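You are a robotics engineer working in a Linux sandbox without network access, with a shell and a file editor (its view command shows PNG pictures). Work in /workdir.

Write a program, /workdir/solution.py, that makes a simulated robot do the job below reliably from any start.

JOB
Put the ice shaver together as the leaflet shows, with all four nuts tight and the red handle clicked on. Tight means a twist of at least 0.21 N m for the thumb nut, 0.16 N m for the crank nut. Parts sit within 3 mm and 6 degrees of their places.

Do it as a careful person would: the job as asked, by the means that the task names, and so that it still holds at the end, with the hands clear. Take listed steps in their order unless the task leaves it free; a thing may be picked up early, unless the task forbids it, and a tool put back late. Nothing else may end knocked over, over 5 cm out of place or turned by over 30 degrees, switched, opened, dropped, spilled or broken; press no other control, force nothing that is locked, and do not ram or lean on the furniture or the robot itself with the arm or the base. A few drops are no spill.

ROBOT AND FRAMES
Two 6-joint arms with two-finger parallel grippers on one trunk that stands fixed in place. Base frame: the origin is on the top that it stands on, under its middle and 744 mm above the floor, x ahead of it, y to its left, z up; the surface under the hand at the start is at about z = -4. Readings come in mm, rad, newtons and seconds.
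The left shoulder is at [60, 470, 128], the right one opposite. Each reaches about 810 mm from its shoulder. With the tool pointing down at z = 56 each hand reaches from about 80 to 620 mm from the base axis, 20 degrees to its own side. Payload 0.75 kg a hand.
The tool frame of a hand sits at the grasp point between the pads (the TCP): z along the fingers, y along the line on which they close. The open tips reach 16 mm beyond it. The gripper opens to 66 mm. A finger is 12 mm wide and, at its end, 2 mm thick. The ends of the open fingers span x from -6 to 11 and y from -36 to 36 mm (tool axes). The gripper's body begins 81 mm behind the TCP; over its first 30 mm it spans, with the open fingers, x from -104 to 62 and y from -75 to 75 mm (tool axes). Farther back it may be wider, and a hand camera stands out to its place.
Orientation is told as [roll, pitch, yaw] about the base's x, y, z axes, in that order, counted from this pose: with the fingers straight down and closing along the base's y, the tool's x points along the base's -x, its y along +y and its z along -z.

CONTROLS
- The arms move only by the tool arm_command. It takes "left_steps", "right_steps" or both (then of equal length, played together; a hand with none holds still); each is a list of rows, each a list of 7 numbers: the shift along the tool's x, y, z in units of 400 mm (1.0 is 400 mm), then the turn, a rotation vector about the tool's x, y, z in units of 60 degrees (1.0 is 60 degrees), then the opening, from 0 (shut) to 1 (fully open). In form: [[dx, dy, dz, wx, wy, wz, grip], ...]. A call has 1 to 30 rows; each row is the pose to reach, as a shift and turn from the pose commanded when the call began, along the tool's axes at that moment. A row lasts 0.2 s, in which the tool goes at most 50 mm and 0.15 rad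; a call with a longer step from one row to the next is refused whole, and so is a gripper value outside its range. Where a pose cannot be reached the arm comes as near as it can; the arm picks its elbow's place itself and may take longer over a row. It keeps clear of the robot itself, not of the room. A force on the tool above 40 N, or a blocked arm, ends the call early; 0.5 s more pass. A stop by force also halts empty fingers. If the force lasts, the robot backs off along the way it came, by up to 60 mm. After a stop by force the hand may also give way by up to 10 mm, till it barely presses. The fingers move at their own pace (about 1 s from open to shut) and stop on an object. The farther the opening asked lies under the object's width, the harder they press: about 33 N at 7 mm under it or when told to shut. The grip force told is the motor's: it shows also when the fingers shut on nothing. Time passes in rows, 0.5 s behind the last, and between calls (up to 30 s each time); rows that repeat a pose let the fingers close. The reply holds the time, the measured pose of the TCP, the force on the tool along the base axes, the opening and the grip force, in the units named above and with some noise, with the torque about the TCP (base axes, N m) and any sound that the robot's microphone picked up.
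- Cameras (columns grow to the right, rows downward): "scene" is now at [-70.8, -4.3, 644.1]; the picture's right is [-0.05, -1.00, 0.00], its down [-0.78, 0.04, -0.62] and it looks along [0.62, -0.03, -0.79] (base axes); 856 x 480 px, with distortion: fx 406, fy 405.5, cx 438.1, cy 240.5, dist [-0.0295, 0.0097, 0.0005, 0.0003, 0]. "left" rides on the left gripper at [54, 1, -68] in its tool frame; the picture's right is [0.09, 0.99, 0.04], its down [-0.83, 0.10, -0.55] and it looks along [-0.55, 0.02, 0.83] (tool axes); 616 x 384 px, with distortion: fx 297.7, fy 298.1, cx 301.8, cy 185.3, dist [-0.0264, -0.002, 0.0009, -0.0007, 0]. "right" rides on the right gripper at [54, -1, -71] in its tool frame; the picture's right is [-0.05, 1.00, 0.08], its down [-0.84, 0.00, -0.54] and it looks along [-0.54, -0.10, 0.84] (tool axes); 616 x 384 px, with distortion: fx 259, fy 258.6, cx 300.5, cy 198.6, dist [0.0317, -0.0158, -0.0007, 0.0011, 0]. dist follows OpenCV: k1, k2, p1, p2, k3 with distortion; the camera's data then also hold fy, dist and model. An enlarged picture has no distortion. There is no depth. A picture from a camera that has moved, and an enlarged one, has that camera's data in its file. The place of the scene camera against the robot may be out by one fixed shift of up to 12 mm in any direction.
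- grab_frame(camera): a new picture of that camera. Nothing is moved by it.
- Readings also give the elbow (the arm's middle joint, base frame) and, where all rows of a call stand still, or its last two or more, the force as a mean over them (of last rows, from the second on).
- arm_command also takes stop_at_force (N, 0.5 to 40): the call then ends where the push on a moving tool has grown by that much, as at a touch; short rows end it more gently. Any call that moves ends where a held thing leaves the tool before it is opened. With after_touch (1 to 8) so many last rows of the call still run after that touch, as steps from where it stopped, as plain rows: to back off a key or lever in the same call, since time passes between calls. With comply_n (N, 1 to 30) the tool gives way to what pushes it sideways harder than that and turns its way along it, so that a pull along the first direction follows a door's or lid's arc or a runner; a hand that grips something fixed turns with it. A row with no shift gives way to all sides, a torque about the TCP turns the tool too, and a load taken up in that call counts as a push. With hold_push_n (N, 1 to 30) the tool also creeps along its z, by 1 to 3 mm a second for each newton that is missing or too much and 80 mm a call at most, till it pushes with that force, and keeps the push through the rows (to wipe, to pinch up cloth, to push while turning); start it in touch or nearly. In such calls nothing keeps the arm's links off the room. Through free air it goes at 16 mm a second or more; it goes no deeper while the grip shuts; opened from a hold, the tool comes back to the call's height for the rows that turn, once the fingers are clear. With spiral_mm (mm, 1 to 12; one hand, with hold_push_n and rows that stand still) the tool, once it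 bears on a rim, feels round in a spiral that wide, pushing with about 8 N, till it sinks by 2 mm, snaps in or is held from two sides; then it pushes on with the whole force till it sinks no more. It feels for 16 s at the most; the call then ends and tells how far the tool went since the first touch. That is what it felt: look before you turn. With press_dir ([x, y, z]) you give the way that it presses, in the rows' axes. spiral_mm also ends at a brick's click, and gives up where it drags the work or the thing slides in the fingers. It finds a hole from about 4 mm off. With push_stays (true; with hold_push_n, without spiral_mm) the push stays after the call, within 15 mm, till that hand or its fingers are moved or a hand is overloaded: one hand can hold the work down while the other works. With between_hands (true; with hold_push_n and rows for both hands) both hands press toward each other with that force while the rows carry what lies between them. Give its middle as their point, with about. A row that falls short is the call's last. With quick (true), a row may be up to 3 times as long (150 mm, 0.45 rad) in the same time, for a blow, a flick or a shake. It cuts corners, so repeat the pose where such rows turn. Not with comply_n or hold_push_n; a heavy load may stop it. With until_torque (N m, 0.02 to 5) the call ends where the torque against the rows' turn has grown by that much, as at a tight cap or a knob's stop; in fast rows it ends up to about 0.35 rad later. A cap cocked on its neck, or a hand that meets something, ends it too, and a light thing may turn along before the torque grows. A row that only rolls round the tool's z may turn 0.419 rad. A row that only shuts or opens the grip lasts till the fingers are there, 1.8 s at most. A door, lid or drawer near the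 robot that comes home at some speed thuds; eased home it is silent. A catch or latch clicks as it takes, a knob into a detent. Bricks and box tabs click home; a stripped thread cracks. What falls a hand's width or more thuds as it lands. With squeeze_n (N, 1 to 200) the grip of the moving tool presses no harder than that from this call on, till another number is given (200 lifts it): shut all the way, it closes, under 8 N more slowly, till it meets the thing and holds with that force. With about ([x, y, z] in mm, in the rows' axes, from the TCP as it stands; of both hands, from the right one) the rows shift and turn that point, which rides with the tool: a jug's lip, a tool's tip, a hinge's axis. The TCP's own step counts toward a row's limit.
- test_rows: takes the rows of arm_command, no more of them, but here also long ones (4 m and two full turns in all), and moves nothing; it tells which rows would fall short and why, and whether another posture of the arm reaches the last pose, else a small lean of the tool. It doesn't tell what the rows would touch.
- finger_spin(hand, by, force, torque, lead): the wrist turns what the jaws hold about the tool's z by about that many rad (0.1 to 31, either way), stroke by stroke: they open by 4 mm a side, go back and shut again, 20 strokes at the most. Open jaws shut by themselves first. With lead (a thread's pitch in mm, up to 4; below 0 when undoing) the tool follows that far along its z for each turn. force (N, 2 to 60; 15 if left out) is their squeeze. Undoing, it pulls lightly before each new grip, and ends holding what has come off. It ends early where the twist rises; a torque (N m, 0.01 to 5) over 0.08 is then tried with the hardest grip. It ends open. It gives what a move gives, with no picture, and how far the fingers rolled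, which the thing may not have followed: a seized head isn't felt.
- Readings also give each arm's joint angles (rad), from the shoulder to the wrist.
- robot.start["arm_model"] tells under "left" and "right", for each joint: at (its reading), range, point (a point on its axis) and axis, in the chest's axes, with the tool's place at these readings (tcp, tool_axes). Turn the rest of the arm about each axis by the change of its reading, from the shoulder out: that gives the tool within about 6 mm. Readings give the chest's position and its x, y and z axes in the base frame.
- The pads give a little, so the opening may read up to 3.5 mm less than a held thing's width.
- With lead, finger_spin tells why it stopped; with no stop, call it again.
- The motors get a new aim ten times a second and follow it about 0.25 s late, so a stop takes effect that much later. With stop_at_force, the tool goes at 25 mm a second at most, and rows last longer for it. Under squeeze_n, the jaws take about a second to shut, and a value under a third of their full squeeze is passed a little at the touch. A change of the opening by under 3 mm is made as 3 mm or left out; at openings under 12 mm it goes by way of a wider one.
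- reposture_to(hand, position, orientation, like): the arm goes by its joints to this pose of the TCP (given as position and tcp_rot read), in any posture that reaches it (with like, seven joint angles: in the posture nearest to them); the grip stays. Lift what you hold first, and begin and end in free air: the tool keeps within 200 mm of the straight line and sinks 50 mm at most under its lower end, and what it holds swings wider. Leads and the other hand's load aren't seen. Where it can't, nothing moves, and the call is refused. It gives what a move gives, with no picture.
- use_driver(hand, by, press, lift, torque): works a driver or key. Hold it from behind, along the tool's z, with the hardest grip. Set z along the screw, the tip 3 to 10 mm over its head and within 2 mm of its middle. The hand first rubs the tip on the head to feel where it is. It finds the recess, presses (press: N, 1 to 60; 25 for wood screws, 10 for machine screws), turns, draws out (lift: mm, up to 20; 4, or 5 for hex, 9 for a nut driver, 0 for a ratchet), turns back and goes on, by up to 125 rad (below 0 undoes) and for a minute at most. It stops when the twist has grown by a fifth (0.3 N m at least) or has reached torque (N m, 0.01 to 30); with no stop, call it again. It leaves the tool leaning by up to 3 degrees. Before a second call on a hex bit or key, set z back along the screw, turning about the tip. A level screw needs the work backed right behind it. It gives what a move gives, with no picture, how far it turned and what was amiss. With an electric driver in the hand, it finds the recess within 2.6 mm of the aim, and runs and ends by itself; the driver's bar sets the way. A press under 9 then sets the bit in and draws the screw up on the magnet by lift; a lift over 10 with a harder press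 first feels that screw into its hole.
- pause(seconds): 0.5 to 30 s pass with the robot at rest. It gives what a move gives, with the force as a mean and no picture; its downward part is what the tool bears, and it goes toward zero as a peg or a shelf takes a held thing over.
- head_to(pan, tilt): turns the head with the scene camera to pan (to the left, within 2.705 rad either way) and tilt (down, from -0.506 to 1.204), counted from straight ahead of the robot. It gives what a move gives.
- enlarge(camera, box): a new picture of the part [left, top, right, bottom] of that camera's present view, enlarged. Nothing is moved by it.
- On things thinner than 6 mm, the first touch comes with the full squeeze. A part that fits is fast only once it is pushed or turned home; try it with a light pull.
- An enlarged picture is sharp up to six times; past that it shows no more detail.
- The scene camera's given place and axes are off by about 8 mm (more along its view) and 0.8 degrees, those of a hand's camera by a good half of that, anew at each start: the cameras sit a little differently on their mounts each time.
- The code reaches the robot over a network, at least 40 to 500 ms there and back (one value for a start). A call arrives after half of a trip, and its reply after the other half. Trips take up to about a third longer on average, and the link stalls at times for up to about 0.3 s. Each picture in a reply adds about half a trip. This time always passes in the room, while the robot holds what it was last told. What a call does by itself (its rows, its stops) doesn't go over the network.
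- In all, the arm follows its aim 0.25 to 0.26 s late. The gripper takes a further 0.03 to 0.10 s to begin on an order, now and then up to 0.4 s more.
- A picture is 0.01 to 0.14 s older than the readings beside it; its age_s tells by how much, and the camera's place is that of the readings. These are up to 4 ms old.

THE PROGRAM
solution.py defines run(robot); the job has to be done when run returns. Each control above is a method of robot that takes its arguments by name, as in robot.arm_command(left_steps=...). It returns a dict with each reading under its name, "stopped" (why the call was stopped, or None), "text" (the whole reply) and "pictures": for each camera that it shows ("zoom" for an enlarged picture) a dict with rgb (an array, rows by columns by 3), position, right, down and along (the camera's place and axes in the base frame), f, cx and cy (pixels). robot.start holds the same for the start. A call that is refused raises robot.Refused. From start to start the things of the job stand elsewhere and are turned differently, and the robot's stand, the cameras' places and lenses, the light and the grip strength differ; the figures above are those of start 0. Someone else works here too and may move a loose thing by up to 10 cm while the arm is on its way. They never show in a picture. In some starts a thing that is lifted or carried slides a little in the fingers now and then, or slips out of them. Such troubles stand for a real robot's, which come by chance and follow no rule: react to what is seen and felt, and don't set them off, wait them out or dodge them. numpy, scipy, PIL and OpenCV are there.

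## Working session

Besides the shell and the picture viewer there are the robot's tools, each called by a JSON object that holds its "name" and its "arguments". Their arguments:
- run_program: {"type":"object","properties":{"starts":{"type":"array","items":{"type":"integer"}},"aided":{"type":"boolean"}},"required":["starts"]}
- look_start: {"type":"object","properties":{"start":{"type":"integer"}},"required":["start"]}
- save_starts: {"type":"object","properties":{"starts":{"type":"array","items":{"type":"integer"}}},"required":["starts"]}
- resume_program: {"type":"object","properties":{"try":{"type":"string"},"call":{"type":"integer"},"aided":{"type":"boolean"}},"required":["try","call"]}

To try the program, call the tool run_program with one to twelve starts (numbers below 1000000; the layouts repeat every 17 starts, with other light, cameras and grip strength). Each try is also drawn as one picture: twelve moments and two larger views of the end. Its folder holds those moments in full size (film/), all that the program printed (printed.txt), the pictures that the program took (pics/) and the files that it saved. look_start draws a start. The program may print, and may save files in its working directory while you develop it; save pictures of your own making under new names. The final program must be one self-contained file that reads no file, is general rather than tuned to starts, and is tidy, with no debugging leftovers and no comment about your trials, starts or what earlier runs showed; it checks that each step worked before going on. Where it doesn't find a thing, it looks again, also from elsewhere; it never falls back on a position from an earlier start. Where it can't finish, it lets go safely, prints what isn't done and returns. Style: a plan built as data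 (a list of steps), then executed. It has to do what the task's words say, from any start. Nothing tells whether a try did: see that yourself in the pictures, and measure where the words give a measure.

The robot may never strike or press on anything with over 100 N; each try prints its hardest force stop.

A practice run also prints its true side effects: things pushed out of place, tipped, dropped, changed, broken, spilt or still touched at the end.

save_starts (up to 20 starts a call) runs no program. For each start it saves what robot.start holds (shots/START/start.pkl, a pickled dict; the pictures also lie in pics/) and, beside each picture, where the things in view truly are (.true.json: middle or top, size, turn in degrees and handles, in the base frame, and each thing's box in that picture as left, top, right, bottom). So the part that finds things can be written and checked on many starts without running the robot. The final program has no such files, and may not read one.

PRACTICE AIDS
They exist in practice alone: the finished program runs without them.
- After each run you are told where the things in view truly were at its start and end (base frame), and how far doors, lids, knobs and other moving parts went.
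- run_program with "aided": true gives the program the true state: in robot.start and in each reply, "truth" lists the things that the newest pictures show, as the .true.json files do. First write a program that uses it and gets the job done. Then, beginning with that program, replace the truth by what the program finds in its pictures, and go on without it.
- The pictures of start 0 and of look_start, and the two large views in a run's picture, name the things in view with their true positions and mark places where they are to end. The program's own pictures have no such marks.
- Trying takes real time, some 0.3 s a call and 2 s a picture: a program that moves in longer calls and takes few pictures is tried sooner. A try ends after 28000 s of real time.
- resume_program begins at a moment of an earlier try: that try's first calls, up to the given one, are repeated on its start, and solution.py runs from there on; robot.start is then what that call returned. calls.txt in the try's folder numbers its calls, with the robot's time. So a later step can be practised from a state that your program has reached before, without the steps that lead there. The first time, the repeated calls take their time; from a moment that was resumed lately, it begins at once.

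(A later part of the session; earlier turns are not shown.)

```bash
cd /workdir; cat src/40_arms.py src/50_bench.py
```

```text
# ---------------------------------------------------------------- arms

class Trouble(Exception):
    """Something did not go as planned."""


class Camera(Frame):
    def __init__(self, robot, name, T, parent=None):
        super().__init__(T, parent)
        self.robot, self.name = robot, name
        self.picture = robot.start["pictures"][name]
        self.lens = View(self.picture, self)

    def wide(self):
        self.picture = self.robot.grab_frame(camera=self.name)["pictures"][self.name]
        return View(self.picture, self)

    def close(self, centre, half):
        """An enlarged view that spans about half (mm, across and down) to each side of a point."""
        limits = self.lens.limits
        half = np.clip(np.divide(half, self.lens.pixel_size(centre)), 20, limits / 2)
        middle = np.clip(self.lens.project(centre), half, limits - half)
        reply = self.robot.enlarge(camera=self.name, box=np.r_[middle - half, middle + half].round().tolist())
        self.picture = reply["pictures"]["zoom"]
        return View(self.picture, self)


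class Linkage:
    """An arm's joints: swing, lean of the upper arm, elbow bend, forearm roll, wrist bend and tool roll."""

    AXES = np.eye(3)[[2, 1, 1, 2, 1, 2]]
    LOW = np.array([-2.0, -0.6, 0.25, -2.6, 0.25, -3.0])
    HIGH = np.array([2.0, 1.37, 2.8, 2.6, 2.17, 3.0])
    SOFTNESS = np.array([0, 2.1, 2.0, 10, 10, 0]) / 1000

    def __init__(self, start, side):
        model = start["arm_model"][side]
        shoulder, elbow, wrist = np.array(model["point"], float)[[1, 3, 5]]
        self.shoulder = shoulder + start["chest position"]
        self.upper, self.fore, self.tool = norm(elbow - shoulder), norm(wrist - elbow), norm(model["tcp"] - wrist)

    def frames(self, q):
        """The tool's pose, and a point on each joint's axis with that axis."""
        p, R, points, axes = self.shoulder, np.eye(3), [], []
        for axis, angle, length in zip(self.AXES, q, (0, self.upper, self.fore, 0, self.tool, 0)):
            points.append(p)
            axes.append(R @ axis)
            R = R @ turn(axis * angle)
            p = p + length * R[:, 2]
        return pose(p, R), np.array(points), np.array(axes)

    def forward(self, q):
        return self.frames(q)[0]

    def joints(self, T):
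        d = T[:3, 3] - self.tool * T[:3, 2] - self.shoulder
        bend = np.arccos(np.clip((d @ d - self.upper ** 2 - self.fore ** 2) / (2 * self.upper * self.fore), -1, 1))
        swing = np.arctan2(d[1], d[0])
        lean = np.arctan2(norm(d[:2]), d[2]) - np.arctan2(self.fore * np.sin(bend), self.upper + self.fore * np.cos(bend))
        R = (turn(UP * swing) @ turn((0, lean + bend, 0))).T @ T[:3, :3]
        return np.array([swing, lean, bend, np.arctan2(R[1, 2], R[0, 2]), lean_of(R), np.arctan2(R[2, 1], -R[2, 0])])

    def allows(self, q, spare=0.03):
        """Whether the joints are within range, with the elbow kept off the wall to the right of the bench."""
        elbow = self.shoulder[1] + self.upper * np.sin(q[1]) * np.sin(q[0])
        return min(*(q - self.LOW), *(self.HIGH - q), (elbow + abs(self.shoulder[1]) + 40) / self.upper) > spare

    def spine(self, q):
        """Points along the middle of the upper arm and the forearm."""
        points = self.frames(q)[1]
        return np.vstack([np.linspace(points[1], points[2], 8), np.linspace(points[2], points[3], 10)])

    def loads(self, q):
        """The torque of the arm's own weight at each joint (N m)."""
        _, points, axes = self.frames(q)
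        masses = ((2, (points[1] + points[2]) / 2, 0.8), (3, (points[2] + 2 * points[3]) / 3, 0.75),
                  (5, (points[4] + points[5]) / 2, 0.9))
        across = np.cross(axes, UP)
        return 9.81e-3 * sum(kg * ((at - points) * across).sum(1) * (np.arange(6) < n) for n, at, kg in masses)

    def torques(self, q, point, force):
        """The torque at each joint with which a point of the tool exerts a force (N m)."""
        T, points, axes = self.frames(q)
        return np.cross(axes, carry(T, point) - points) @ force / 1000

    def stiction(self, q):
        """How far each moving joint trails its aim."""
        return np.array([4.0, 2 + 1.3 * self.loads(q)[1], 10.0, 2.4, 4.0, 5.2]) / 1000

    def command(self, q):
        """The pose to ask for, so that the arm sags to the joints q."""
        return self.forward(q - self.SOFTNESS * self.loads(q))


FINGERTIP = np.array([3.0, 0.0, 15.5])
OPEN = 66.0
LINK = 45.0
FINGER = np.vstack([box((-3, 9), (-0.5, 2.5), (16.3,)), box((-30, 24), (4, 34), (-60,))])
PALM = [box((-30, 24), (-76, 76), (-112, -79)), box((-30, 24), (-62, 62), (-81, -60)),
        box((-105, 20), (-28, 28), (-140, -80)), box((-35, 35), (-38, 38), (-235, -110))]
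LENS = box((38, 68), (-15, 15), (-100, -56))


def finger_shape(side):
    shape = Shape().block(FINGER * (1, side, 1))
    outer, far, near = np.array([(8, 1.5, 15.5), (-1.87, -0.15, 15.5), (8, -0.05, 15.5)])
    for ends in ((outer, outer + (6.97, 15.26, -35)), (far, far + (-18.2, 5.05, -50)), (far, near), (near, outer)):
        shape.line(*np.multiply(ends, (1, side, 1)))
    return shape


def cloud(corners, gap):
    """Points that fill a convex solid, about gap apart."""
    share = np.linspace(0, 1, 25)[:, None, None, None]
    points = np.vstack([corners, (corners[:, None] * share + corners * (1 - share)).reshape(-1, 3)])
    return points[np.unique((points // gap), axis=0, return_index=True)[1]]


FINGER_POINTS = cloud(FINGER, 5)
PALM_POINTS = np.vstack([cloud(corners, 14) for corners in PALM + [LENS]])


def gripper_points(*openings):
    finger = np.vstack([FINGER_POINTS + (0, opening / 2, 0) for opening in openings])
    return np.vstack([finger, finger * (1, -1, 1), PALM_POINTS])


class Hand(Frame):
    """An arm with its gripper, at its true pose: the readings, put right by errors that are learnt from pictures."""

    OFFSETS, SAG, TOOL, STAND, DRIFT, SCALE = *(slice(k, k + 6) for k in range(0, 30, 6)), 30
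    SPREAD = np.r_[[0.045] * 6, 1e-4, 0.008, 0.008, 0.03, 0.03, 1e-4, [3] * 3, [0.015] * 3, [8] * 3, [0.015] * 3,
                   [0.7] * 3, [0.003] * 3, 0.025]
    PLAY = np.diag(np.r_[[0.25] * 3, [0.001] * 3] ** 2)

    def __init__(self, robot, side, head):
        super().__init__(np.eye(4))
        self.robot, self.side, self.head = robot, side, head
        self.linkage = Linkage(robot.start, side)
        self.errors, self.covariance = np.zeros(len(self.SPREAD)), np.diag(self.SPREAD ** 2)
        self.mount = inverse(self.told(robot.start)) @ camera_pose(robot.start["pictures"][side])
        self.camera = Camera(robot, side, self.mount.copy(), self)
        self.fingers = [Body(finger_shape(sign), np.eye(4), parent=self) for sign in (1, -1)]
        palm = Shape()
        for corners in PALM:
            palm.block(corners)
        self.forearm = Body(Shape().solid(LINK, -self.linkage.fore, 30), np.eye(4), parent=self)
        self.bodies = self.fingers + [Body(shape, np.eye(4), parent=self) for shape in (palm, Shape().block(LENS))]
        self.bodies.append(self.forearm)
        self.q = self.aim = self.linkage.joints(self.told(robot.start))
        self.opening, self.held, self.aim_known, self.snaps = OPEN, None, True, 0
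        self.read(robot.start)

    def told(self, reply):
        return pose(reply[self.side + "_position"], Rotation.from_euler("xyz", reply[self.side + "_tcp_rot"]).as_matrix() @ DOWN)

    def read(self, reply):
        self.reply = reply
        self.snaps += any(sound in reply.get("text", "") for sound in ("snap", "click"))
        self.width = reply[self.side + "_grip_width"]
        self.force, self.torque = (np.array(reply[self.side + name], float) for name in ("_wrist_force", "_torque"))
        for finger, sign in zip(self.fingers, (1, -1)):
            finger.T = pose((0, sign * self.width / 2, 0))
        self.moved_to(self.told(reply))

    def moved_to(self, told):
        q = self.linkage.joints(told)
        kept = np.ones(len(self.errors))
        kept[self.DRIFT] = np.exp(-norm(q - self.q) / 0.6)
        self.errors *= kept
        self.covariance = self.covariance * np.outer(kept, kept) + np.diag((1 - kept ** 2) * self.SPREAD ** 2)
        self.q, self.T = q, self.predict(q, self.errors)
        self.forearm.T = pose(-UP * self.linkage.tool, turn(-UP * q[5]) @ turn((0, -q[4], 0)))

    def predict(self, q, errors):
        arm = self.linkage.forward(q + errors[self.OFFSETS] + errors[self.SAG] * self.linkage.loads(q))
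        T = step_pose(errors[self.STAND]) @ arm @ step_pose(errors[self.TOOL] + errors[self.DRIFT])
        T[:3, 3] += errors[self.SCALE] * (carry(T, self.camera.T[:3, 3]) - self.head.p)
        return T

    def joints_for(self, T):
        """The joint readings at which the tool truly has this pose."""
        errors, T = self.errors, T.copy()
        T[:3, 3] -= errors[self.SCALE] / (1 + errors[self.SCALE]) * (carry(T, self.camera.T[:3, 3]) - self.head.p)
        arm = inverse(step_pose(errors[self.STAND])) @ T @ inverse(step_pose(errors[self.TOOL] + errors[self.DRIFT]))
        q = level = self.linkage.joints(arm) - errors[self.OFFSETS]
        for _ in range(2):
            q = level - errors[self.SAG] * self.linkage.loads(q)
        return q

    def belief(self):
        """This hand as a loose frame for a fit."""
        self.rates = np.stack([step_between(self.T, self.predict(self.q, self.errors + nudge)) / 1e-5
                               for nudge in np.eye(len(self.errors)) * 1e-5], 1)
        return Loose(self, self.rates @ self.covariance @ self.rates.T + self.PLAY)

    def learn(self, belief):
        """Takes in where a fit has put this hand."""
        gain = self.covariance @ self.rates.T @ belief.weight
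        self.errors = self.errors + gain @ step_between(belief.mean, self.T)
        self.covariance = self.covariance - gain @ (np.linalg.inv(belief.weight) - belief.covariance) @ gain.T
        self.errors[self.DRIFT] += step_between(self.predict(self.q, self.errors), self.T)
        self.T = self.predict(self.q, self.errors)

    def view(self, centre=None, half=None):
        view = self.camera.wide() if centre is None else self.camera.close(centre, half)
        self.moved_to(camera_pose(self.camera.picture) @ inverse(self.mount))
        return view

    def send(self, aims, **options):
        """Plays joint aims as rows."""
        short, limits = [], (45, 0.4 if options.get("quick") else 0.14)
        for before, after in zip([self.aim] + aims, aims):
            step = step_between(self.linkage.command(before), self.linkage.command(after))
            short += list(np.linspace(before, after, int((norm(step.reshape(2, 3)) / limits).max()) + 2)[1:])
        for first in range(0, len(short), 20):
            origin, chunk = self.linkage.command(self.aim), short[first:first + 20]
            steps = np.array([step_between(origin, self.linkage.command(q)) for q in chunk])
            rows = np.c_[steps[:, :3] / 400, steps[:, 3:] / np.radians(60), np.full(len(chunk), self.opening / OPEN)]
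            try:
                self.read(self.robot.arm_command(**{self.side + "_steps": rows.tolist()}, **options))
            except self.robot.Refused as refusal:
                raise Trouble(f"the {self.side} arm refused: {refusal}")
            stopped = self.reply["stopped"] or ("short by" in self.reply["text"] and "out of reach")
            if stopped:
                self.aim, self.aim_known = self.q, False
                raise Trouble(f"the {self.side} arm stopped: {stopped}")
            self.aim = chunk[-1]

    def follow(self, path, **options):
        """Moves the joints along a path, with each aim led by as much as friction holds the joint back."""
        lead, extreme, aims = self.aim - self.q, self.q, []
        for q in path:
            stiction = self.linkage.stiction(q)
            way = np.sign(q - extreme) * (np.abs(q - extreme) > 0.15 * stiction)
            lead = np.where(way != 0, way * stiction, lead)
            extreme = np.where(way != 0, q, extreme)
            aims.append(q + lead)
        self.send(aims, **options)

    def straight(self, goal, pace, start=None):
        """A joint path along a straight line, pace (mm) to a row."""
        start = self.T if start is None else start
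        step = step_between(start, goal)
        count = int(max(norm(step[:3]) / pace, norm(step[3:]) / 0.09)) + 1
        return [self.joints_for(start @ step_pose(step * (k + 1) / count)) for k in range(count)]

    def swing(self, start, end):
        """A path on which all joints turn evenly."""
        poses = [self.linkage.forward(q) for q in np.linspace(start, end, 9)]
        steps = np.array([step_between(a, b) for a, b in zip(poses, poses[1:])])
        count = int(8 * max(norm(steps[:, :3]).max() / 28, norm(steps[:, 3:]).max() / 0.1)) + 1
        return list(np.linspace(start, end, count + 1)[1:])

    def go(self, path):
        if not self.linkage.allows(path[-1], 0):
            raise Trouble(f"the {self.side} arm does not reach there")
        self.follow(path)

    def line_to(self, goal, pace=12.0):
        self.go(self.straight(goal, pace))

    def glide(self, goal, pace=10.0):
        """A slow move in free air, whose end also shows how far the robot's aim is from where it was believed."""
        start, path = self.q, self.straight(goal, pace)
        self.go(path)
        moved = np.abs(self.q - start) > 0.6 * self.linkage.stiction(start)
        self.aim = self.aim + 0.3 * moved * np.clip(self.q - path[-1], -0.012, 0.012)

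    def ease(self):
        """Stops pressing on whatever the hand touches."""
        self.send([self.q + 0.2 * np.clip(self.aim - self.q, -0.01, 0.01)])

    def wrist_for(self, q, goal, point):
        """The joints q with the wrist set so that a point of the tool lies plumb over its place in the goal pose."""
        T = self.predict(q, self.errors)
        miss = np.r_[(carry(goal, point) - carry(T, point))[:2], turn_vector(goal @ inverse(T))[2]]
        told, points, axes = self.linkage.frames(q)
        rates = np.c_[np.cross(axes, carry(told, point) - points)[:, :2], axes[:, 2]][3:].T
        return q + np.r_[0, 0, 0, np.linalg.solve(rates, miss).clip(-0.05, 0.05)]

    def trim(self, goal, point, within=0.5):
        """Lines a point of the tool up with the goal by the wrist, while friction holds the large joints still."""
        for _ in range(4):
            if norm((carry(goal, point) - carry(self.T, point))[:2]) > within:
                aim = self.wrist_for(self.q, goal, point)
                aim += np.clip(aim - self.q, -0.001, 0.001)
                self.send([aim + (0, 0.006, 0, 0, 0, 0), aim])

    def lowered(self, goal, point, depth):
        """The aim that lowers a point of the tool by the shoulder alone, with the wrist keeping it over the goal."""
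        shoulder = np.eye(6)[1]
        lean = depth / norm((carry(self.T, point) - self.linkage.shoulder)[:2])
        return self.wrist_for(self.q + shoulder * lean, goal, point) + shoulder * self.linkage.stiction(self.q)

    def above(self, goal, point=FINGERTIP):
        return (carry(self.T, point) - carry(goal, point))[2]

    def dip(self, goal, point):
        """Lowers a trimmed tool the last few millimetres to the goal."""
        depth = max(self.above(goal, point), 0)
        self.send([self.lowered(goal, point, way) for way in np.linspace(0, depth, int(depth / 4) + 2)])

    def wiggle(self, goal, point, depth):
        """Circles and rocks the tool while it bears down lightly, so that a caught part finds its way."""
        aim, phase = self.lowered(goal, point, depth), np.arange(1, 19) * np.pi / 3
        swell = np.sin(phase / 6) ** 2
        self.send(list(aim + np.c_[np.zeros((18, 3)), 0.016 * np.cos(phase), 0.016 * np.sin(phase),
                                   0.05 * np.sin(1.5 * phase)] * np.sqrt(swell)[:, None]))

    def bearing(self, q, point, force):
        """The joints q, each led by as much as it gives when a point of the tool presses down with that force."""
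        return q + self.linkage.SOFTNESS * self.linkage.torques(q, point, -UP * force)

    def press(self, goal, point, force):
        """Presses straight down at the goal."""
        q = self.joints_for(goal)
        aim = self.bearing(q, point, force) + self.linkage.stiction(q) * (0, 0.6, 0.6, 0, 0, 0)
        self.send([(self.aim + aim) / 2, aim, aim])

    def push(self, q, force):
        """Leans on what the hand holds at the joints q, with a force along the room's axes."""
        torques = self.linkage.torques(q, (0, 0, 0), force)
        self.send([q + self.linkage.SOFTNESS * torques + self.linkage.stiction(q) * np.clip(2 * torques, -1, 1)])

    def twisting(self):
        """The torque against a clockwise turn of the tool."""
        return -self.torque @ self.linkage.forward(self.q)[:3, 2]

    def grip(self, opening, squeeze=200):
        self.opening = float(np.clip(opening, 0, OPEN))
        self.send([self.aim], squeeze_n=squeeze)

    def take_aim(self):
        """After a stop the robot's own aim is unknown; a small move to and fro in free air shows it."""
        if not self.aim_known:
            start, lags = self.aim, []
            for aim in (start + 3 * self.linkage.stiction(start) * (1, -1, -1, -1, 1, 1), start):
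                self.send(self.swing(self.aim, aim) + [aim])
                lags.append(self.aim - self.q)
            self.aim, self.aim_known = self.aim - np.mean(lags, 0), True


# ---------------------------------------------------------------- the bench

def is_coloured(rgb, name):
    hsv = cv2.cvtColor(rgb.reshape(1, -1, 3) / 255, cv2.COLOR_RGB2HSV).reshape(rgb.shape)
    hue, saturation, value = np.moveaxis(hsv, -1, 0)
    return {
        None: value >= 0,
        "teal": (abs(hue - 170) < 45) & (saturation > 0.25),
        "yellow": (abs(hue - 54) < 32) & (saturation > 0.3),
        "red": (abs(wrap(hue, 360)) < 25) & (saturation > 0.45),
        "pale": (saturation < 0.38) & (value > 0.3),
        "black": (saturation < 0.45) & (value < 0.42),
    }[name]


class Part(Body):
    def __init__(self, kind, T, size):
        super().__init__(SHAPES[kind], T, size)
        self.kind, self.looks = kind, LOOKS[kind]

    def looks_right(self, views, shifts=(0, 0, 0)):
        """Whether the views show the part's colour where it is, or would be after each shift."""
        radius, height = self.looks.patch
        patch = self.to_world(circle(12) * radius + UP * height) + np.expand_dims(shifts, -2)
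        return is_coloured(best_view(views, self.to_world(UP * height)).colour(patch), self.looks.colour)

    def overlaps(self, other):
        return (norm(self.p - other.p) < 15 or self.gap(other.to_world(other.shape.corners)) < -1.5
                or other.gap(self.to_world(self.shape.corners)) < -1.5)

    def sliding(self, spread, lift=0.05):
        """This part as a loose frame that stays on its face."""
        return Loose(self, [spread, spread, lift, 1e-4, 1e-4, spread / 50 if self.looks.period else 1e-4])


class Bench:
    """What is known of the table and of the parts on it, in the frame of the levelled scene camera."""

    GAZE = {"pan": -0.17, "tilt": 0.94}
    AREA = np.array([(40, -620), (600, 460)])
    PLAIN = 0.4

    def __init__(self, robot):
        self.robot = robot
        self.head = Camera(robot, "scene", camera_pose(robot.start["pictures"]["scene"]))
        self.size, self.table = 1.0, -4.0
        self.base, self.parts, self.trays = None, [], []

    def search(self, kind, views, area, size, hiders=()):
        """Places in an area at which the views show a part of this kind: (score, part), best first."""
        probe = Part(kind, np.eye(4), size)
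        grid = 4.0 if probe.looks.period else 2.5
        yaws = np.radians(np.arange(0, probe.looks.period or 1, 6.0))
        counts = np.ceil((area[1] - area[0]) / 80)
        cell = (area[1] - area[0]) / counts
        peaks = []
        for index in np.ndindex(*counts.astype(int)):
            probe.T = upright((*(area[0] + cell * np.add(index, 0.5)), self.table + probe.looks.level * size))
            peaks += scan(views, probe, cell / 2, grid, yaws)
        found = []
        for _, T in sorted(peaks, key=lambda peak: -peak[0])[:40]:
            part, ray = Part(kind, T, size), T[:3, 3] - views[0].camera.p
            part.T[:3, 3] += ray * (self.ground(kind, part.p) - part.p[2]) / ray[2]
            view = best_view(views, part.middle)
            fit([(view, [part], [part, *hiders])], [part.sliding(4, 1 if self.trays else 4)], (5, 3, 2))
            found.append((likeness(view, part, hiders) * (1.0 if part.looks_right(views) else 0.4), part))
        return sorted(found, key=lambda item: -item[0])

    def rescale(self, factor):
        """Grows the whole scene about the camera, which leaves its pictures as they are."""
        eye = self.head.p
        self.size *= factor
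        self.table = eye[2] + factor * (self.table - eye[2])
        for body in self.parts + self.trays:
            body.T[:3, 3] = eye + factor * (body.p - eye)
            body.size = self.size

    def level(self, views, told):
        """Fits the camera's lean and the parts' size, given that the parts stand on a level table."""
        for part in self.parts:
            ray = part.p - self.head.p
            part.T[:3, 3] += ray * (self.table + part.looks.level * self.size - part.p[2]) / ray[2]
        loose = [Loose(self.head, [25] * 3 + [0.015] * 3, told)] + [part.sliding(20, 0.3) for part in self.parts]
        fit([(view, self.parts, self.parts) for view in views], loose, (5, 3, 2, 1.5))
        shift = told[:3, 3] - self.head.p
        for frame in [self.head] + self.parts:
            frame.T[:3, 3] += shift
        table, self.table = self.table, self.table + shift[2]
        self.rescale((table - told[2, 3]) / (self.table - told[2, 3]))

    def gather(self, kinds, views, hiders=()):
        """Adds the missing parts of these kinds, the plainest first."""
        found = []
        for kind in kinds:
            if self.missing(kind):
                found += self.search(kind, views, self.AREA, self.size, [*self.parts, *hiders])
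        for score, part in sorted(found, key=lambda item: -item[0]):
            if score > self.PLAIN and self.missing(part.kind) and not any(part.overlaps(other) for other in self.parts):
                self.parts.append(part)
                note(score < 0.5 or hiders, "found", part.kind, score, part.p)

    def missing(self, kind):
        return LOOKS[kind].count - sum(part.kind == kind for part in self.parts)

    def fitted(self, kind):
        return next(part for part in self.shaver() if part.kind == kind)

    def shaver(self):
        return [part for part in self.parts if self.base in part.chain()]

    def loose(self):
        return [part for part in self.parts if part.parent is None and part is not self.base]

    def tiles(self):
        return [self.head.close(np.array([x, y, 0.0]), (260, 146)) for x in (140, 290, 460) for y in (230, -70, -370)]

    def survey(self):
        self.robot.head_to(**self.GAZE)
        self.head.wide()
        told = camera_pose(self.head.picture)
        self.head.T, self.base, self.parts, self.trays = told.copy(), None, [], []
        views = self.tiles()
        middle = np.array([(200, -240), (480, 80)])
        found = [item for size in (0.95, 1.0, 1.06) for item in self.search("base", views, middle, size)]
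        if not found:
            raise Trouble("the base is not seen")
        _, base = max(found, key=lambda item: item[0])
        base.T = upright(base.p, wrap(yaw_of(base.T) + np.pi / 2, 2 * np.pi / 3) - np.pi / 2)
        self.base, self.parts, self.size = base, [base], base.size
        self.level(views, told)
        for kinds in (["deck", "head", "disc", "chamber"], list(LOOKS), list(LOOKS)):
            self.gather(kinds, views)
            self.level(views, told)
        for name, side in (("left tray", 1), ("right tray", -1)):
            places = np.array([part.p for part in self.parts if side * (part.p[1] - base.p[1]) > 0])
            if len(places) < 4:
                raise Trouble(f"the parts on the {name} are not seen")
            middle = (places.min(0) + places.max(0)) / 2
            self.trays.append(Body(SHAPES[name], upright((*middle[:2], self.table)), self.size))
        self.find_trays([])

    def find_trays(self, hiders):
        view = self.head.wide()
        for tray in self.trays:
            sights, start, tries = [(view, [tray], [tray, *self.parts, *hiders])], tray.T, []
            for move in [np.eye(4)] + likeliest(sights, start, [span(60, 4), span(60, 4), 0, 0, 0, span(0.4, 0.025)], 4):
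                tray.T = move @ start
                fit(sights, [Loose(tray, [5, 5, 0.05, 1e-4, 1e-4, 0.05])], (3, 2, 1.2))
                tries.append((likeness(view, tray, self.parts + hiders), tray.T))
            tray.T = max(tries, key=lambda item: item[0])[1]
            note(max(t[0] for t in tries) < 0.45, "tray", np.array([t[0] for t in tries]), step_between(start, tray.T) * DEG)

    def ground(self, kind, place):
        """The height at which a part of this kind stands at a place: on a tray or on the bare table."""
        on_tray = any((np.abs(tray.to_own(place)) < tray.shape.corners.max(0))[:2].all() for tray in self.trays)
        return self.table + LOOKS[kind].level * self.size * (on_tray or not self.trays)

    def find_shaver(self, views, hiders):
        """Finds the base again, with all that is on it."""
        base, tries = self.base, []
        start, area = base.T, base.p[:2] + [[-140], [140]]
        for place in [base.p] + [part.p for _, part in self.search("base", views, area, self.size, hiders)[:2]]:
            base.T = upright((*place[:2], start[2, 3]), yaw_of(start))
            sights = [(best_view(views, base.middle), self.shaver(), self.shaver() + hiders)]
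            move, = likeliest(sights, base.T, [span(6, 2), span(6, 2), 0, 0, 0, span(1.05, 0.035)])
            base.T = move @ base.T
            tries.append((quality(fit(sights, [base.sliding(5)], (5, 3, 2, 1.5))), base.T))
        base.T = max(tries, key=lambda item: item[0])[1]
        note(norm(step_between(start, base.T) * DEG) > 2, "shaver", [round(t[0], 2) for t in tries], step_between(start, base.T) * DEG)

    def review(self, hiders):
        """Looks the table over again, and finds whatever is no longer where it was."""
        views = self.tiles()
        self.find_shaver(views, hiders)
        for part in self.loose():
            view, start = best_view(views, part.middle), part.T
            fit([(view, [part], self.parts + hiders)], [part.sliding(3)])
            if likeness(view, part, self.parts + hiders) < self.PLAIN:
                note(True, "gone", part.kind, likeness(view, part, self.parts + hiders), start[:3, 3])
                self.parts.remove(part)
        self.gather(list(LOOKS), views, hiders)

    def is_bare(self, spot):
        """Whether the table is free of anything around a spot."""
        view = self.head.close(spot, (140, 80))
        pixels = view.project(np.vstack([spot + circle(24) * radius for radius in (8, 16, 24, 32)]))
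        if not view.inside(pixels).all():
            return False
        colours = view.smooth[tuple(pixels.astype(int).T[::-1])]
        return bool(np.percentile(norm(unit(colours) - unit(np.median(view.smooth, (0, 1)))), 97) < 0.08)
```

```bash
cd /workdir; cat src/60_cell.py src/25_parts.py; ls runs | tail -20
```

```text
# ---------------------------------------------------------------- two hands at the bench

def tool_pose(tip, yaw, tilt):
    """The tool with its fingertips at tip, facing along yaw and pointing outward by tilt."""
    R = turn(UP * yaw) @ turn((0, -tilt, 0)) @ DOWN
    return pose(tip - R @ FINGERTIP, R)


def facing(T):
    """The yaw of a tool pose."""
    return np.arctan2(-T[0, 1], T[1, 1])


def raised(T, height):
    return pose(UP * height) @ T


class Cell:
    """Moves the hands about the bench, and keeps track of them and of the parts with all three cameras."""

    SEEN = 0.33

    def __init__(self, robot):
        self.bench = Bench(robot)
        self.right, self.left = self.hands = [Hand(robot, side, self.bench.head) for side in ("right", "left")]
        self.post = Body(Shape().solid(55, -20, 75).solid(30, 0, 600, 0, (-15, 0)), np.eye(4))
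        self.watcher = None

    def other(self, hand):
        return self.left if hand is self.right else self.right

    def sights(self, views, bodies=None):
        bodies = self.bench.parts if bodies is None else bodies
        everything = self.bench.parts + self.left.bodies + self.right.bodies
        lenses = {hand.camera: hand.bodies[2:] for hand in self.hands}
        return [(view, bodies, [body for body in everything if body not in lenses.get(view.camera, ())])
                for view in views]

    def seen(self, views, part, blur=0.7):
        """How well each view bears a part out."""
        return np.array([likeness(view, part, hiders, blur) for view, _, hiders in self.sights(views)])

    # room to move

    def clearance(self, hand, points, T, ignore=()):
        """How near the arm and the given points of the tool come to anything else when the tool is at T."""
        spine = hand.linkage.spine(hand.linkage.joints(T))
        P, girth = np.vstack([carry(T, points), spine]), np.repeat([0, LINK + 10], [len(points), len(spine)])
        least = 60.0
        for body in self.bench.parts + self.bench.trays + self.other(hand).bodies + [self.post]:
            if body not in ignore and body.parent is not hand:
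                near = norm(P - body.middle) - girth < body.shape.ball[1] * body.size + least
                if near.any():
                    least = min(least, (body.size * body.shape.distance(body.to_own(P[near])) - girth[near]).min())
        return least

    def within_reach(self, hand, T):
        """The pose, shifted toward or away from the shoulder as far as the arm needs to reach it."""
        inward = unit((hand.linkage.shoulder - T[:3, 3]) * (1, 1, 0))
        for shift in sorted(range(-120, 200, 5), key=abs):
            q = hand.joints_for(pose(inward * shift) @ T)
            if q[2] > 0.33 and hand.linkage.allows(q):
                return pose(inward * shift) @ T
        return T

    def lift(self, hand, height, pace=13.0):
        """Takes the hand straight up, drawing it in only where the arm's reach ends."""
        stages = np.linspace(0, height, int(abs(height) / 25) + 2)[1:]
        poses = [hand.T] + [self.within_reach(hand, raised(hand.T, stage)) for stage in stages]
        hand.go([q for start, end in zip(poses, poses[1:]) for q in hand.straight(end, pace, start)])

    def travel(self, hand, goal):
        """Takes the hand up, across and down to a pose, no higher than is needed to pass everything."""
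        points = gripper_points(max(hand.width, hand.opening))
        if hand.held:
            points = np.vstack([points, carry(hand.held.T, hand.held.shape.points() * hand.held.size)])
        routes = []
        for height in max(hand.p[2], goal[2, 3]) + np.arange(0, 260, 20):
            up, over = (self.within_reach(hand, raised(T, height - T[2, 3])) for T in (hand.T, goal))
            ends = hand.joints_for(up), hand.joints_for(over)
            poses = [self.within_reach(hand, hand.predict(q, hand.errors))
                     for q in np.linspace(*ends, 2 * len(hand.swing(*ends)) + 1)]
            room = min(self.clearance(hand, points, T) for T in poses) if hand.linkage.allows(ends[1]) else 0
            routes.append((room, up, [hand.joints_for(T) for T in poses[2::2]]))
            if room > 18 or height > 340:
                break
        room, up, across = max(routes, key=lambda route: route[0])
        if room < 5:
            raise Trouble(f"the {hand.side} hand has no free way")
        if norm(up[:3, 3] - hand.p) > 3:
            self.lift(hand, up[2, 3] - hand.p[2], 26)
        hand.take_aim()
        hand.go(across)
        if norm(goal[:3, 3] - hand.p) > 6:
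            hand.glide(goal, 18)

    def park(self, hand):
        if self.watcher is hand:
            self.watcher = None
        goal = pose(hand.linkage.shoulder * (1, 0.95, 1) + (240, 0, 140), DOWN)
        if norm(goal[:3, 3] - hand.p) > 30:
            self.travel(hand, goal)

    def watch(self, hand):
        """Puts an idle hand where its camera sees the shaver from the side."""
        if self.watcher is hand:
            return
        base = self.bench.base.p
        way = base - hand.linkage.shoulder
        for aside, tilt in product(np.arange(0, 1.3, 0.15), (0.75, 0.55)):
            yaw = np.arctan2(way[1], way[0]) - aside * np.sign(way[1])
            goal = tool_pose(carry(upright(base, yaw), (-360 * tilt, 0, 185)), yaw, tilt)
            if hand.linkage.allows(hand.joints_for(raised(goal, 60))) and self.clearance(hand, gripper_points(OPEN), goal) > 35:
                self.travel(hand, goal)
                hand.grip(OPEN)
                self.watcher = hand
                self.localise(hand)
                return

    def make_way(self, hand):
        """Clears the shaver for this hand to work on, with the other one watching."""
        if self.watcher is hand:
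            self.park(hand)
        self.watch(self.other(hand))

    # learning the robot's errors

    def find_camera(self, hand):
        """Finds where the hand's camera truly sits, from how it sees the fingers."""
        sights = []
        for opening in (12, 38, OPEN):
            hand.grip(opening)
            sights.append((hand.view(), [Body(finger.shape, finger.T, parent=hand) for finger in hand.fingers], []))
        tries = []
        for move in likeliest(sights, hand.T, [span(9, 1.0), span(9, 1.0), span(9, 1.5), 0, 0, 0], 3):
            hand.camera.T = inverse(move @ hand.T) @ hand.T @ hand.mount
            traces = fit(sights, [Loose(hand.camera, [5] * 3 + [0.008] * 3, hand.mount)], (5, 3, 2, 1.5))
            tries.append((quality(traces), hand.camera.T))
        hand.camera.T = max(tries, key=lambda item: item[0])[1]
        note(False, "camera", hand.side, [round(t[0], 2) for t in tries], step_between(hand.mount, hand.camera.T))

    def localise(self, hand):
        """Finds the hand's true pose from the parts that its camera sees. Tells whether that worked."""
        sights = self.sights([hand.view()], self.bench.shaver() + self.bench.loose())
        belief, tries = hand.belief(), []
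        doubt = 3.2 * np.sqrt(np.diag(np.linalg.inv(belief.weight))[3:].max()) + 0.025
        ranges = [0, 0, 0, span(doubt, 0.011), span(doubt, 0.011), span(doubt / 2, 0.03)]
        for move in likeliest(sights, hand.camera.world(), ranges, 3 if doubt > 0.07 else 1):
            hand.T = inverse(move) @ belief.mean
            traces = fit(sights, [belief], (7, 5, 3, 2, 1.2))
            tries.append((quality(traces), hand.T, belief.covariance))
        score, hand.T, belief.covariance = max(tries, key=lambda item: item[0])
        note(score < 0.5, "localise", hand.side, round(doubt, 3), score, step_between(belief.mean, hand.T) * DEG)
        if score < 0.42:
            hand.T = belief.mean
            return False
        hand.learn(belief)
        return True

    def calibrate(self, hand):
        """Learns the arm's errors by looking at the parts from several poses."""
        shoulder, base = hand.linkage.shoulder, self.bench.base
        tray = min(self.bench.trays, key=lambda tray: norm(tray.p - shoulder))
        looks = 0
        for target, back, height, aside, tilt in 2 * ((tray, 60, 200, -0.5, 0), (tray, 30, 160, 0.6, 0), (tray, 130, 160, -0.2, 0.2),
                                                      (base, 170, 200, 0, 0.35), (base, 150, 170, -0.6, 0.1)):
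            way = (target.p - shoulder) * (1, 1, 0)
            yaw = np.arctan2(way[1], way[0]) - aside * np.sign(shoulder[1])
            tip = carry(upright(target.p, yaw), (-min(back, norm(way) - 230 * (1 + tilt)), 0, height))
            if looks < 5:
                self.travel(hand, self.within_reach(hand, tool_pose(tip, yaw, tilt)))
                looks += self.localise(hand)
        self.park(hand)
        if looks < 3:
            raise Trouble(f"the {hand.side} camera does not show the parts")

    def get_bearings(self):
        """Finds the parts and the robot's own errors; the arms' travel then gives the scene its true scale."""
        for hand in self.hands:
            self.park(hand)
            self.find_camera(hand)
        self.bench.survey()
        for hand in self.hands:
            self.calibrate(hand)
        stretch = 1 + np.average([hand.errors[Hand.SCALE] for hand in self.hands],
                                 weights=[1 / hand.covariance[Hand.SCALE, Hand.SCALE] for hand in self.hands])
        self.bench.rescale(1 / stretch)
        for hand in self.hands:
            hand.errors[Hand.SCALE] = (1 + hand.errors[Hand.SCALE]) / stretch - 1
            hand.T = hand.predict(hand.q, hand.errors)
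        note(True, "size", self.bench.size * 100, "table", self.bench.table, "parts", len(self.bench.parts))

    # seeing

    def at_shaver(self, point):
        return bool(norm((point - self.bench.base.p)[:2]) < 100 * self.bench.size)

    def pictures(self, hand, focus):
        views = [hand.view(), self.bench.head.close(focus - UP * 10, (150, 85))]
        if self.watcher and self.at_shaver(focus):
            views.append(self.watcher.view(focus - UP * 20, (140, 90)))
        return views

    def adjust(self, views, part, frame, spread, ranges=None, others=()):
        """Fits the hands that took the views, the shaver, and a frame that carries a part.

        With ranges, the frame is first searched for that far about its believed pose.
        Returns how well each view then bears the part out.
        """
        hands = [hand for hand in self.hands if any(view.camera is hand.camera for view in views)]
        beliefs = [hand.belief() for hand in hands]
        loose = beliefs + [self.bench.base.sliding(1.0)] * self.at_shaver(part.p) + list(others)
        fit(self.sights(views, [other for other in self.bench.parts if other is not part]), loose, (7, 4, 2))
        if ranges:
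            sights, start, world, tries = self.sights(views, [part]), frame.T, frame.world(), []
            for move in [np.eye(4)] + likeliest(sights, world, ranges, 3):
                frame.T = start @ inverse(world) @ move @ world
                guess = Loose(frame, spread)
                fit(sights, [guess], (5, 3, 2))
                tries.append(((self.seen(views, part).clip(0) ** 2).sum() * (1.0 if tries else 1.06), guess.mean, frame.T))
            _, mean, frame.T = max(tries, key=lambda item: item[0])
            note(norm(step_between(start, frame.T) * DEG) > 3, "search", part.kind, np.array([t[0] for t in tries]), step_between(start, frame.T) * DEG)
        else:
            mean = frame.T
        loose.append(Loose(frame, spread, mean))
        traces = fit(self.sights(views), loose, (4, 2, 1.2))
        shown(views, traces, loose)
        for hand, belief in zip(hands, beliefs):
            hand.learn(belief)
        self.expect_near(views[1], part)
        return self.seen(views, part)

    def expect_near(self, view, part):
        """Makes sure that what is believed to stand about a part is still there."""
        (_, _, hiders), = self.sights([view])
        for group in [self.bench.shaver()] + [[other] for other in self.bench.loose() if other is not part]:
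            found = [view.edges(body, hiders, 3.0) for body in group]
            scores = np.concatenate([view.agreement(pixels, normals, 1.2) for _, pixels, normals, _ in found])
            if len(scores) > 120 * len(group) and view.inside(view.project(group[-1].middle)) and scores.mean() < 0.17:
                raise Trouble(f"the {group[0].kind} is not where it was")

    def look_at(self, hand, part, search=False):
        """Measures a standing part against the hand that is about to take it."""
        spread = [2, 2, 1.5, 1e-4, 1e-4, 0.04 if part.looks.period else 1e-4]
        ranges = search and [span(12, 1.5), span(12, 1.5), span(9, 3), 0, 0, 0]
        seen = self.adjust(self.pictures(hand, part.middle), part, part, spread, ranges)
        note(seen[0] < 0.42, "seen", part.kind, seen)
        if seen[0] < self.SEEN:
            raise Trouble(f"the {part.kind} is not where it was")

# ---------------------------------------------------------------- the parts (mm, at nominal size)

ROD_CIRCLE = 74.0
ROD_ANGLES = np.radians([90, 210, 330])
RODS = [(ROD_CIRCLE * np.cos(a), ROD_CIRCLE * np.sin(a)) for a in ROD_ANGLES]
PIN = (75.0, 0.0)
TRAY = 8.0


def base_shape():
    shape = Shape().solid(94, 0, 12).solid(91, 0, 15).dome(91.1, 11, 4, -0.1, 1.5)
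    shape.drum(34, 15, 20, 30.5).ring(29.5, 18).ring(29.5, 15).solid(31, 14, 18, 29.5)
    for at in RODS:
        shape.wall(3.9, 15, 3.9, 115, at).solid(3.9, 12, 116, 0, at)
        shape.ring(3.9, 15, at).ring(3.9, 104.3, at).ring(2.95, 116.8, at)
    return shape


def deck_shape():
    shape = Shape().drum(46, 0, 8, 23).ring(23, 8).ring(23, 0).drum(34, 8, 26, 29.7).ring(31.5, 26).ring(29.7, 8)
    for a, at in zip(ROD_ANGLES, RODS):
        T = upright((0, 0, 0), a)
        shape.drum(14, 0, 8, 4.7, at).ring(4.7, 8, at).block(carry(T, box((40, 66), (-11, 11), (0, 8.6))))
        for y in (-11, 11):
            for z in (0, 8):
                shape.line(*carry(T, [(45, y, z), (65, y, z)]))
    return shape


def crank_shape():
    shape = Shape().drum(12, 0, 20, 4.5).ring(4.4, 20).pin(3.3, 10, 28, PIN).block(box((10, 83), (-7, 7), (2, 10)))
    for y, z in ((6.8, 2.3), (6.8, 9.8)):
        shape.line((11, -y, z), (82, -y, z)).line((11, y, z), (82, y, z)).line((76 + y, -6, z), (76 + y, 6, z))
    return shape


def cup_shape():
    shape = Shape().ring(30.2, 52).ring(29.4, 52).wall(28.2, 2, 30.2, 52).dome(26.2, 2, 2, -1.5, 0)
    return shape.solid(27, 0, 1.5).solid(28.2, 1, 20, 27.5).solid(28.9, 19, 37, 28.2).solid(29.6, 36, 52, 28.95)


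def chamber_shape():
    return Shape(opaque=False).ring(28.7, 2).ring(29, 61.6).ring(25.2, 61.5).wall(29, 2, 29, 62).solid(29, 0, 62, 25.3)


def handle_shape():
    shape = Shape().ring(8.8, 0).wall(8.8, 0, 8.8, 22).solid(8.8, 0, 40).solid(12, 26, 38)
    return shape.dome(3, 32.9, 10.5, 0, 1.3).dome(7.4, 26.5, 6, -1.1, 0)


def nut_shape(bore):
    return Shape().drum(13.8, 4, 15, bore).drum(9, 0, 4, bore).ring(bore, 15)


def tray_shape(depth, width):
    """The rim of a tray."""
    shape, corners = Shape(), box((-depth / 2, depth / 2), (-width / 2, width / 2), (0,))[[0, 1, 3, 2]]
    for a, b in zip(corners, np.roll(corners, 1, 0)):
        foot = np.array([a, b, a - 4 * np.sign(a), b - 4 * np.sign(b)])
        shape.block(np.vstack([foot, foot + UP * 14])).line(a, b).line(a + UP * 14, b + UP * 14)
    return shape


SHAPES = {
    "left tray": tray_shape(250, 290),
    "right tray": tray_shape(220, 270),
    "base": base_shape(),
    "cup": cup_shape(),
    "leg": Shape().drum(10, 0, 80, 4.5).ring(4.5, 78.5),
    "deck": deck_shape(),
    "thumb nut": nut_shape(4.25),
    "disc": Shape().drum(29, 0, 3).drum(5.95, 3, 15.1),
    "chamber": chamber_shape(),
    "pusher": Shape().drum(24.25, 7.9, 13.4).pin(7, 13.4, 84).pin(4.35, 84, 101.7).pin(2.8, 101.7, 112.8),
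    "head": Shape().drum(29, 6.7, 22, 10).drum(24.8, 1.8, 6.7, 10).ring(11.5, 22).ring(10.3, 20.5),
    "bush": Shape().drum(15, 13, 23, 7.3).drum(9.9, 1, 13, 7.3).ring(7.3, 23),
    "crank": crank_shape(),
    "crank nut": nut_shape(3.25),
    "handle": handle_shape(),
}

Looks = namedtuple("Looks", "count colour patch level period")
LOOKS = {
    "base": Looks(1, "teal", (55, 15), 0, 120),
    "cup": Looks(1, None, (0, 0), TRAY, 0),
    "leg": Looks(3, "pale", (8, 80), TRAY, 0),
    "deck": Looks(1, "teal", (40, 8), TRAY, 120),
    "thumb nut": Looks(3, "yellow", (10, 15), TRAY, 0),
    "disc": Looks(1, "pale", (25, 3), TRAY, 0),
    "chamber": Looks(1, None, (0, 0), TRAY, 0),
    "pusher": Looks(1, "pale", (18, 13), TRAY + 3, 0),
    "head": Looks(1, "teal", (20, 22), TRAY, 0),
    "bush": Looks(1, "yellow", (11, 23), TRAY, 0),
    "crank": Looks(1, "pale", (8, 20), TRAY + 7, 360),
    "crank nut": Looks(1, "black", (10, 15), TRAY, 0),
    "handle": Looks(1, "red", (8, 32), TRAY, 0),
}


LEANING = ("pusher", "crank", "handle")

041_start16
042_start16
043_start16
044_start16
045_start16
046_start16
047_start0
047_start15
047_start4
047_start7
048_start7
049_start0
049_start11
049_start13
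049_start14
049_start15
049_start3
049_start4
049_start7
049_start8
```

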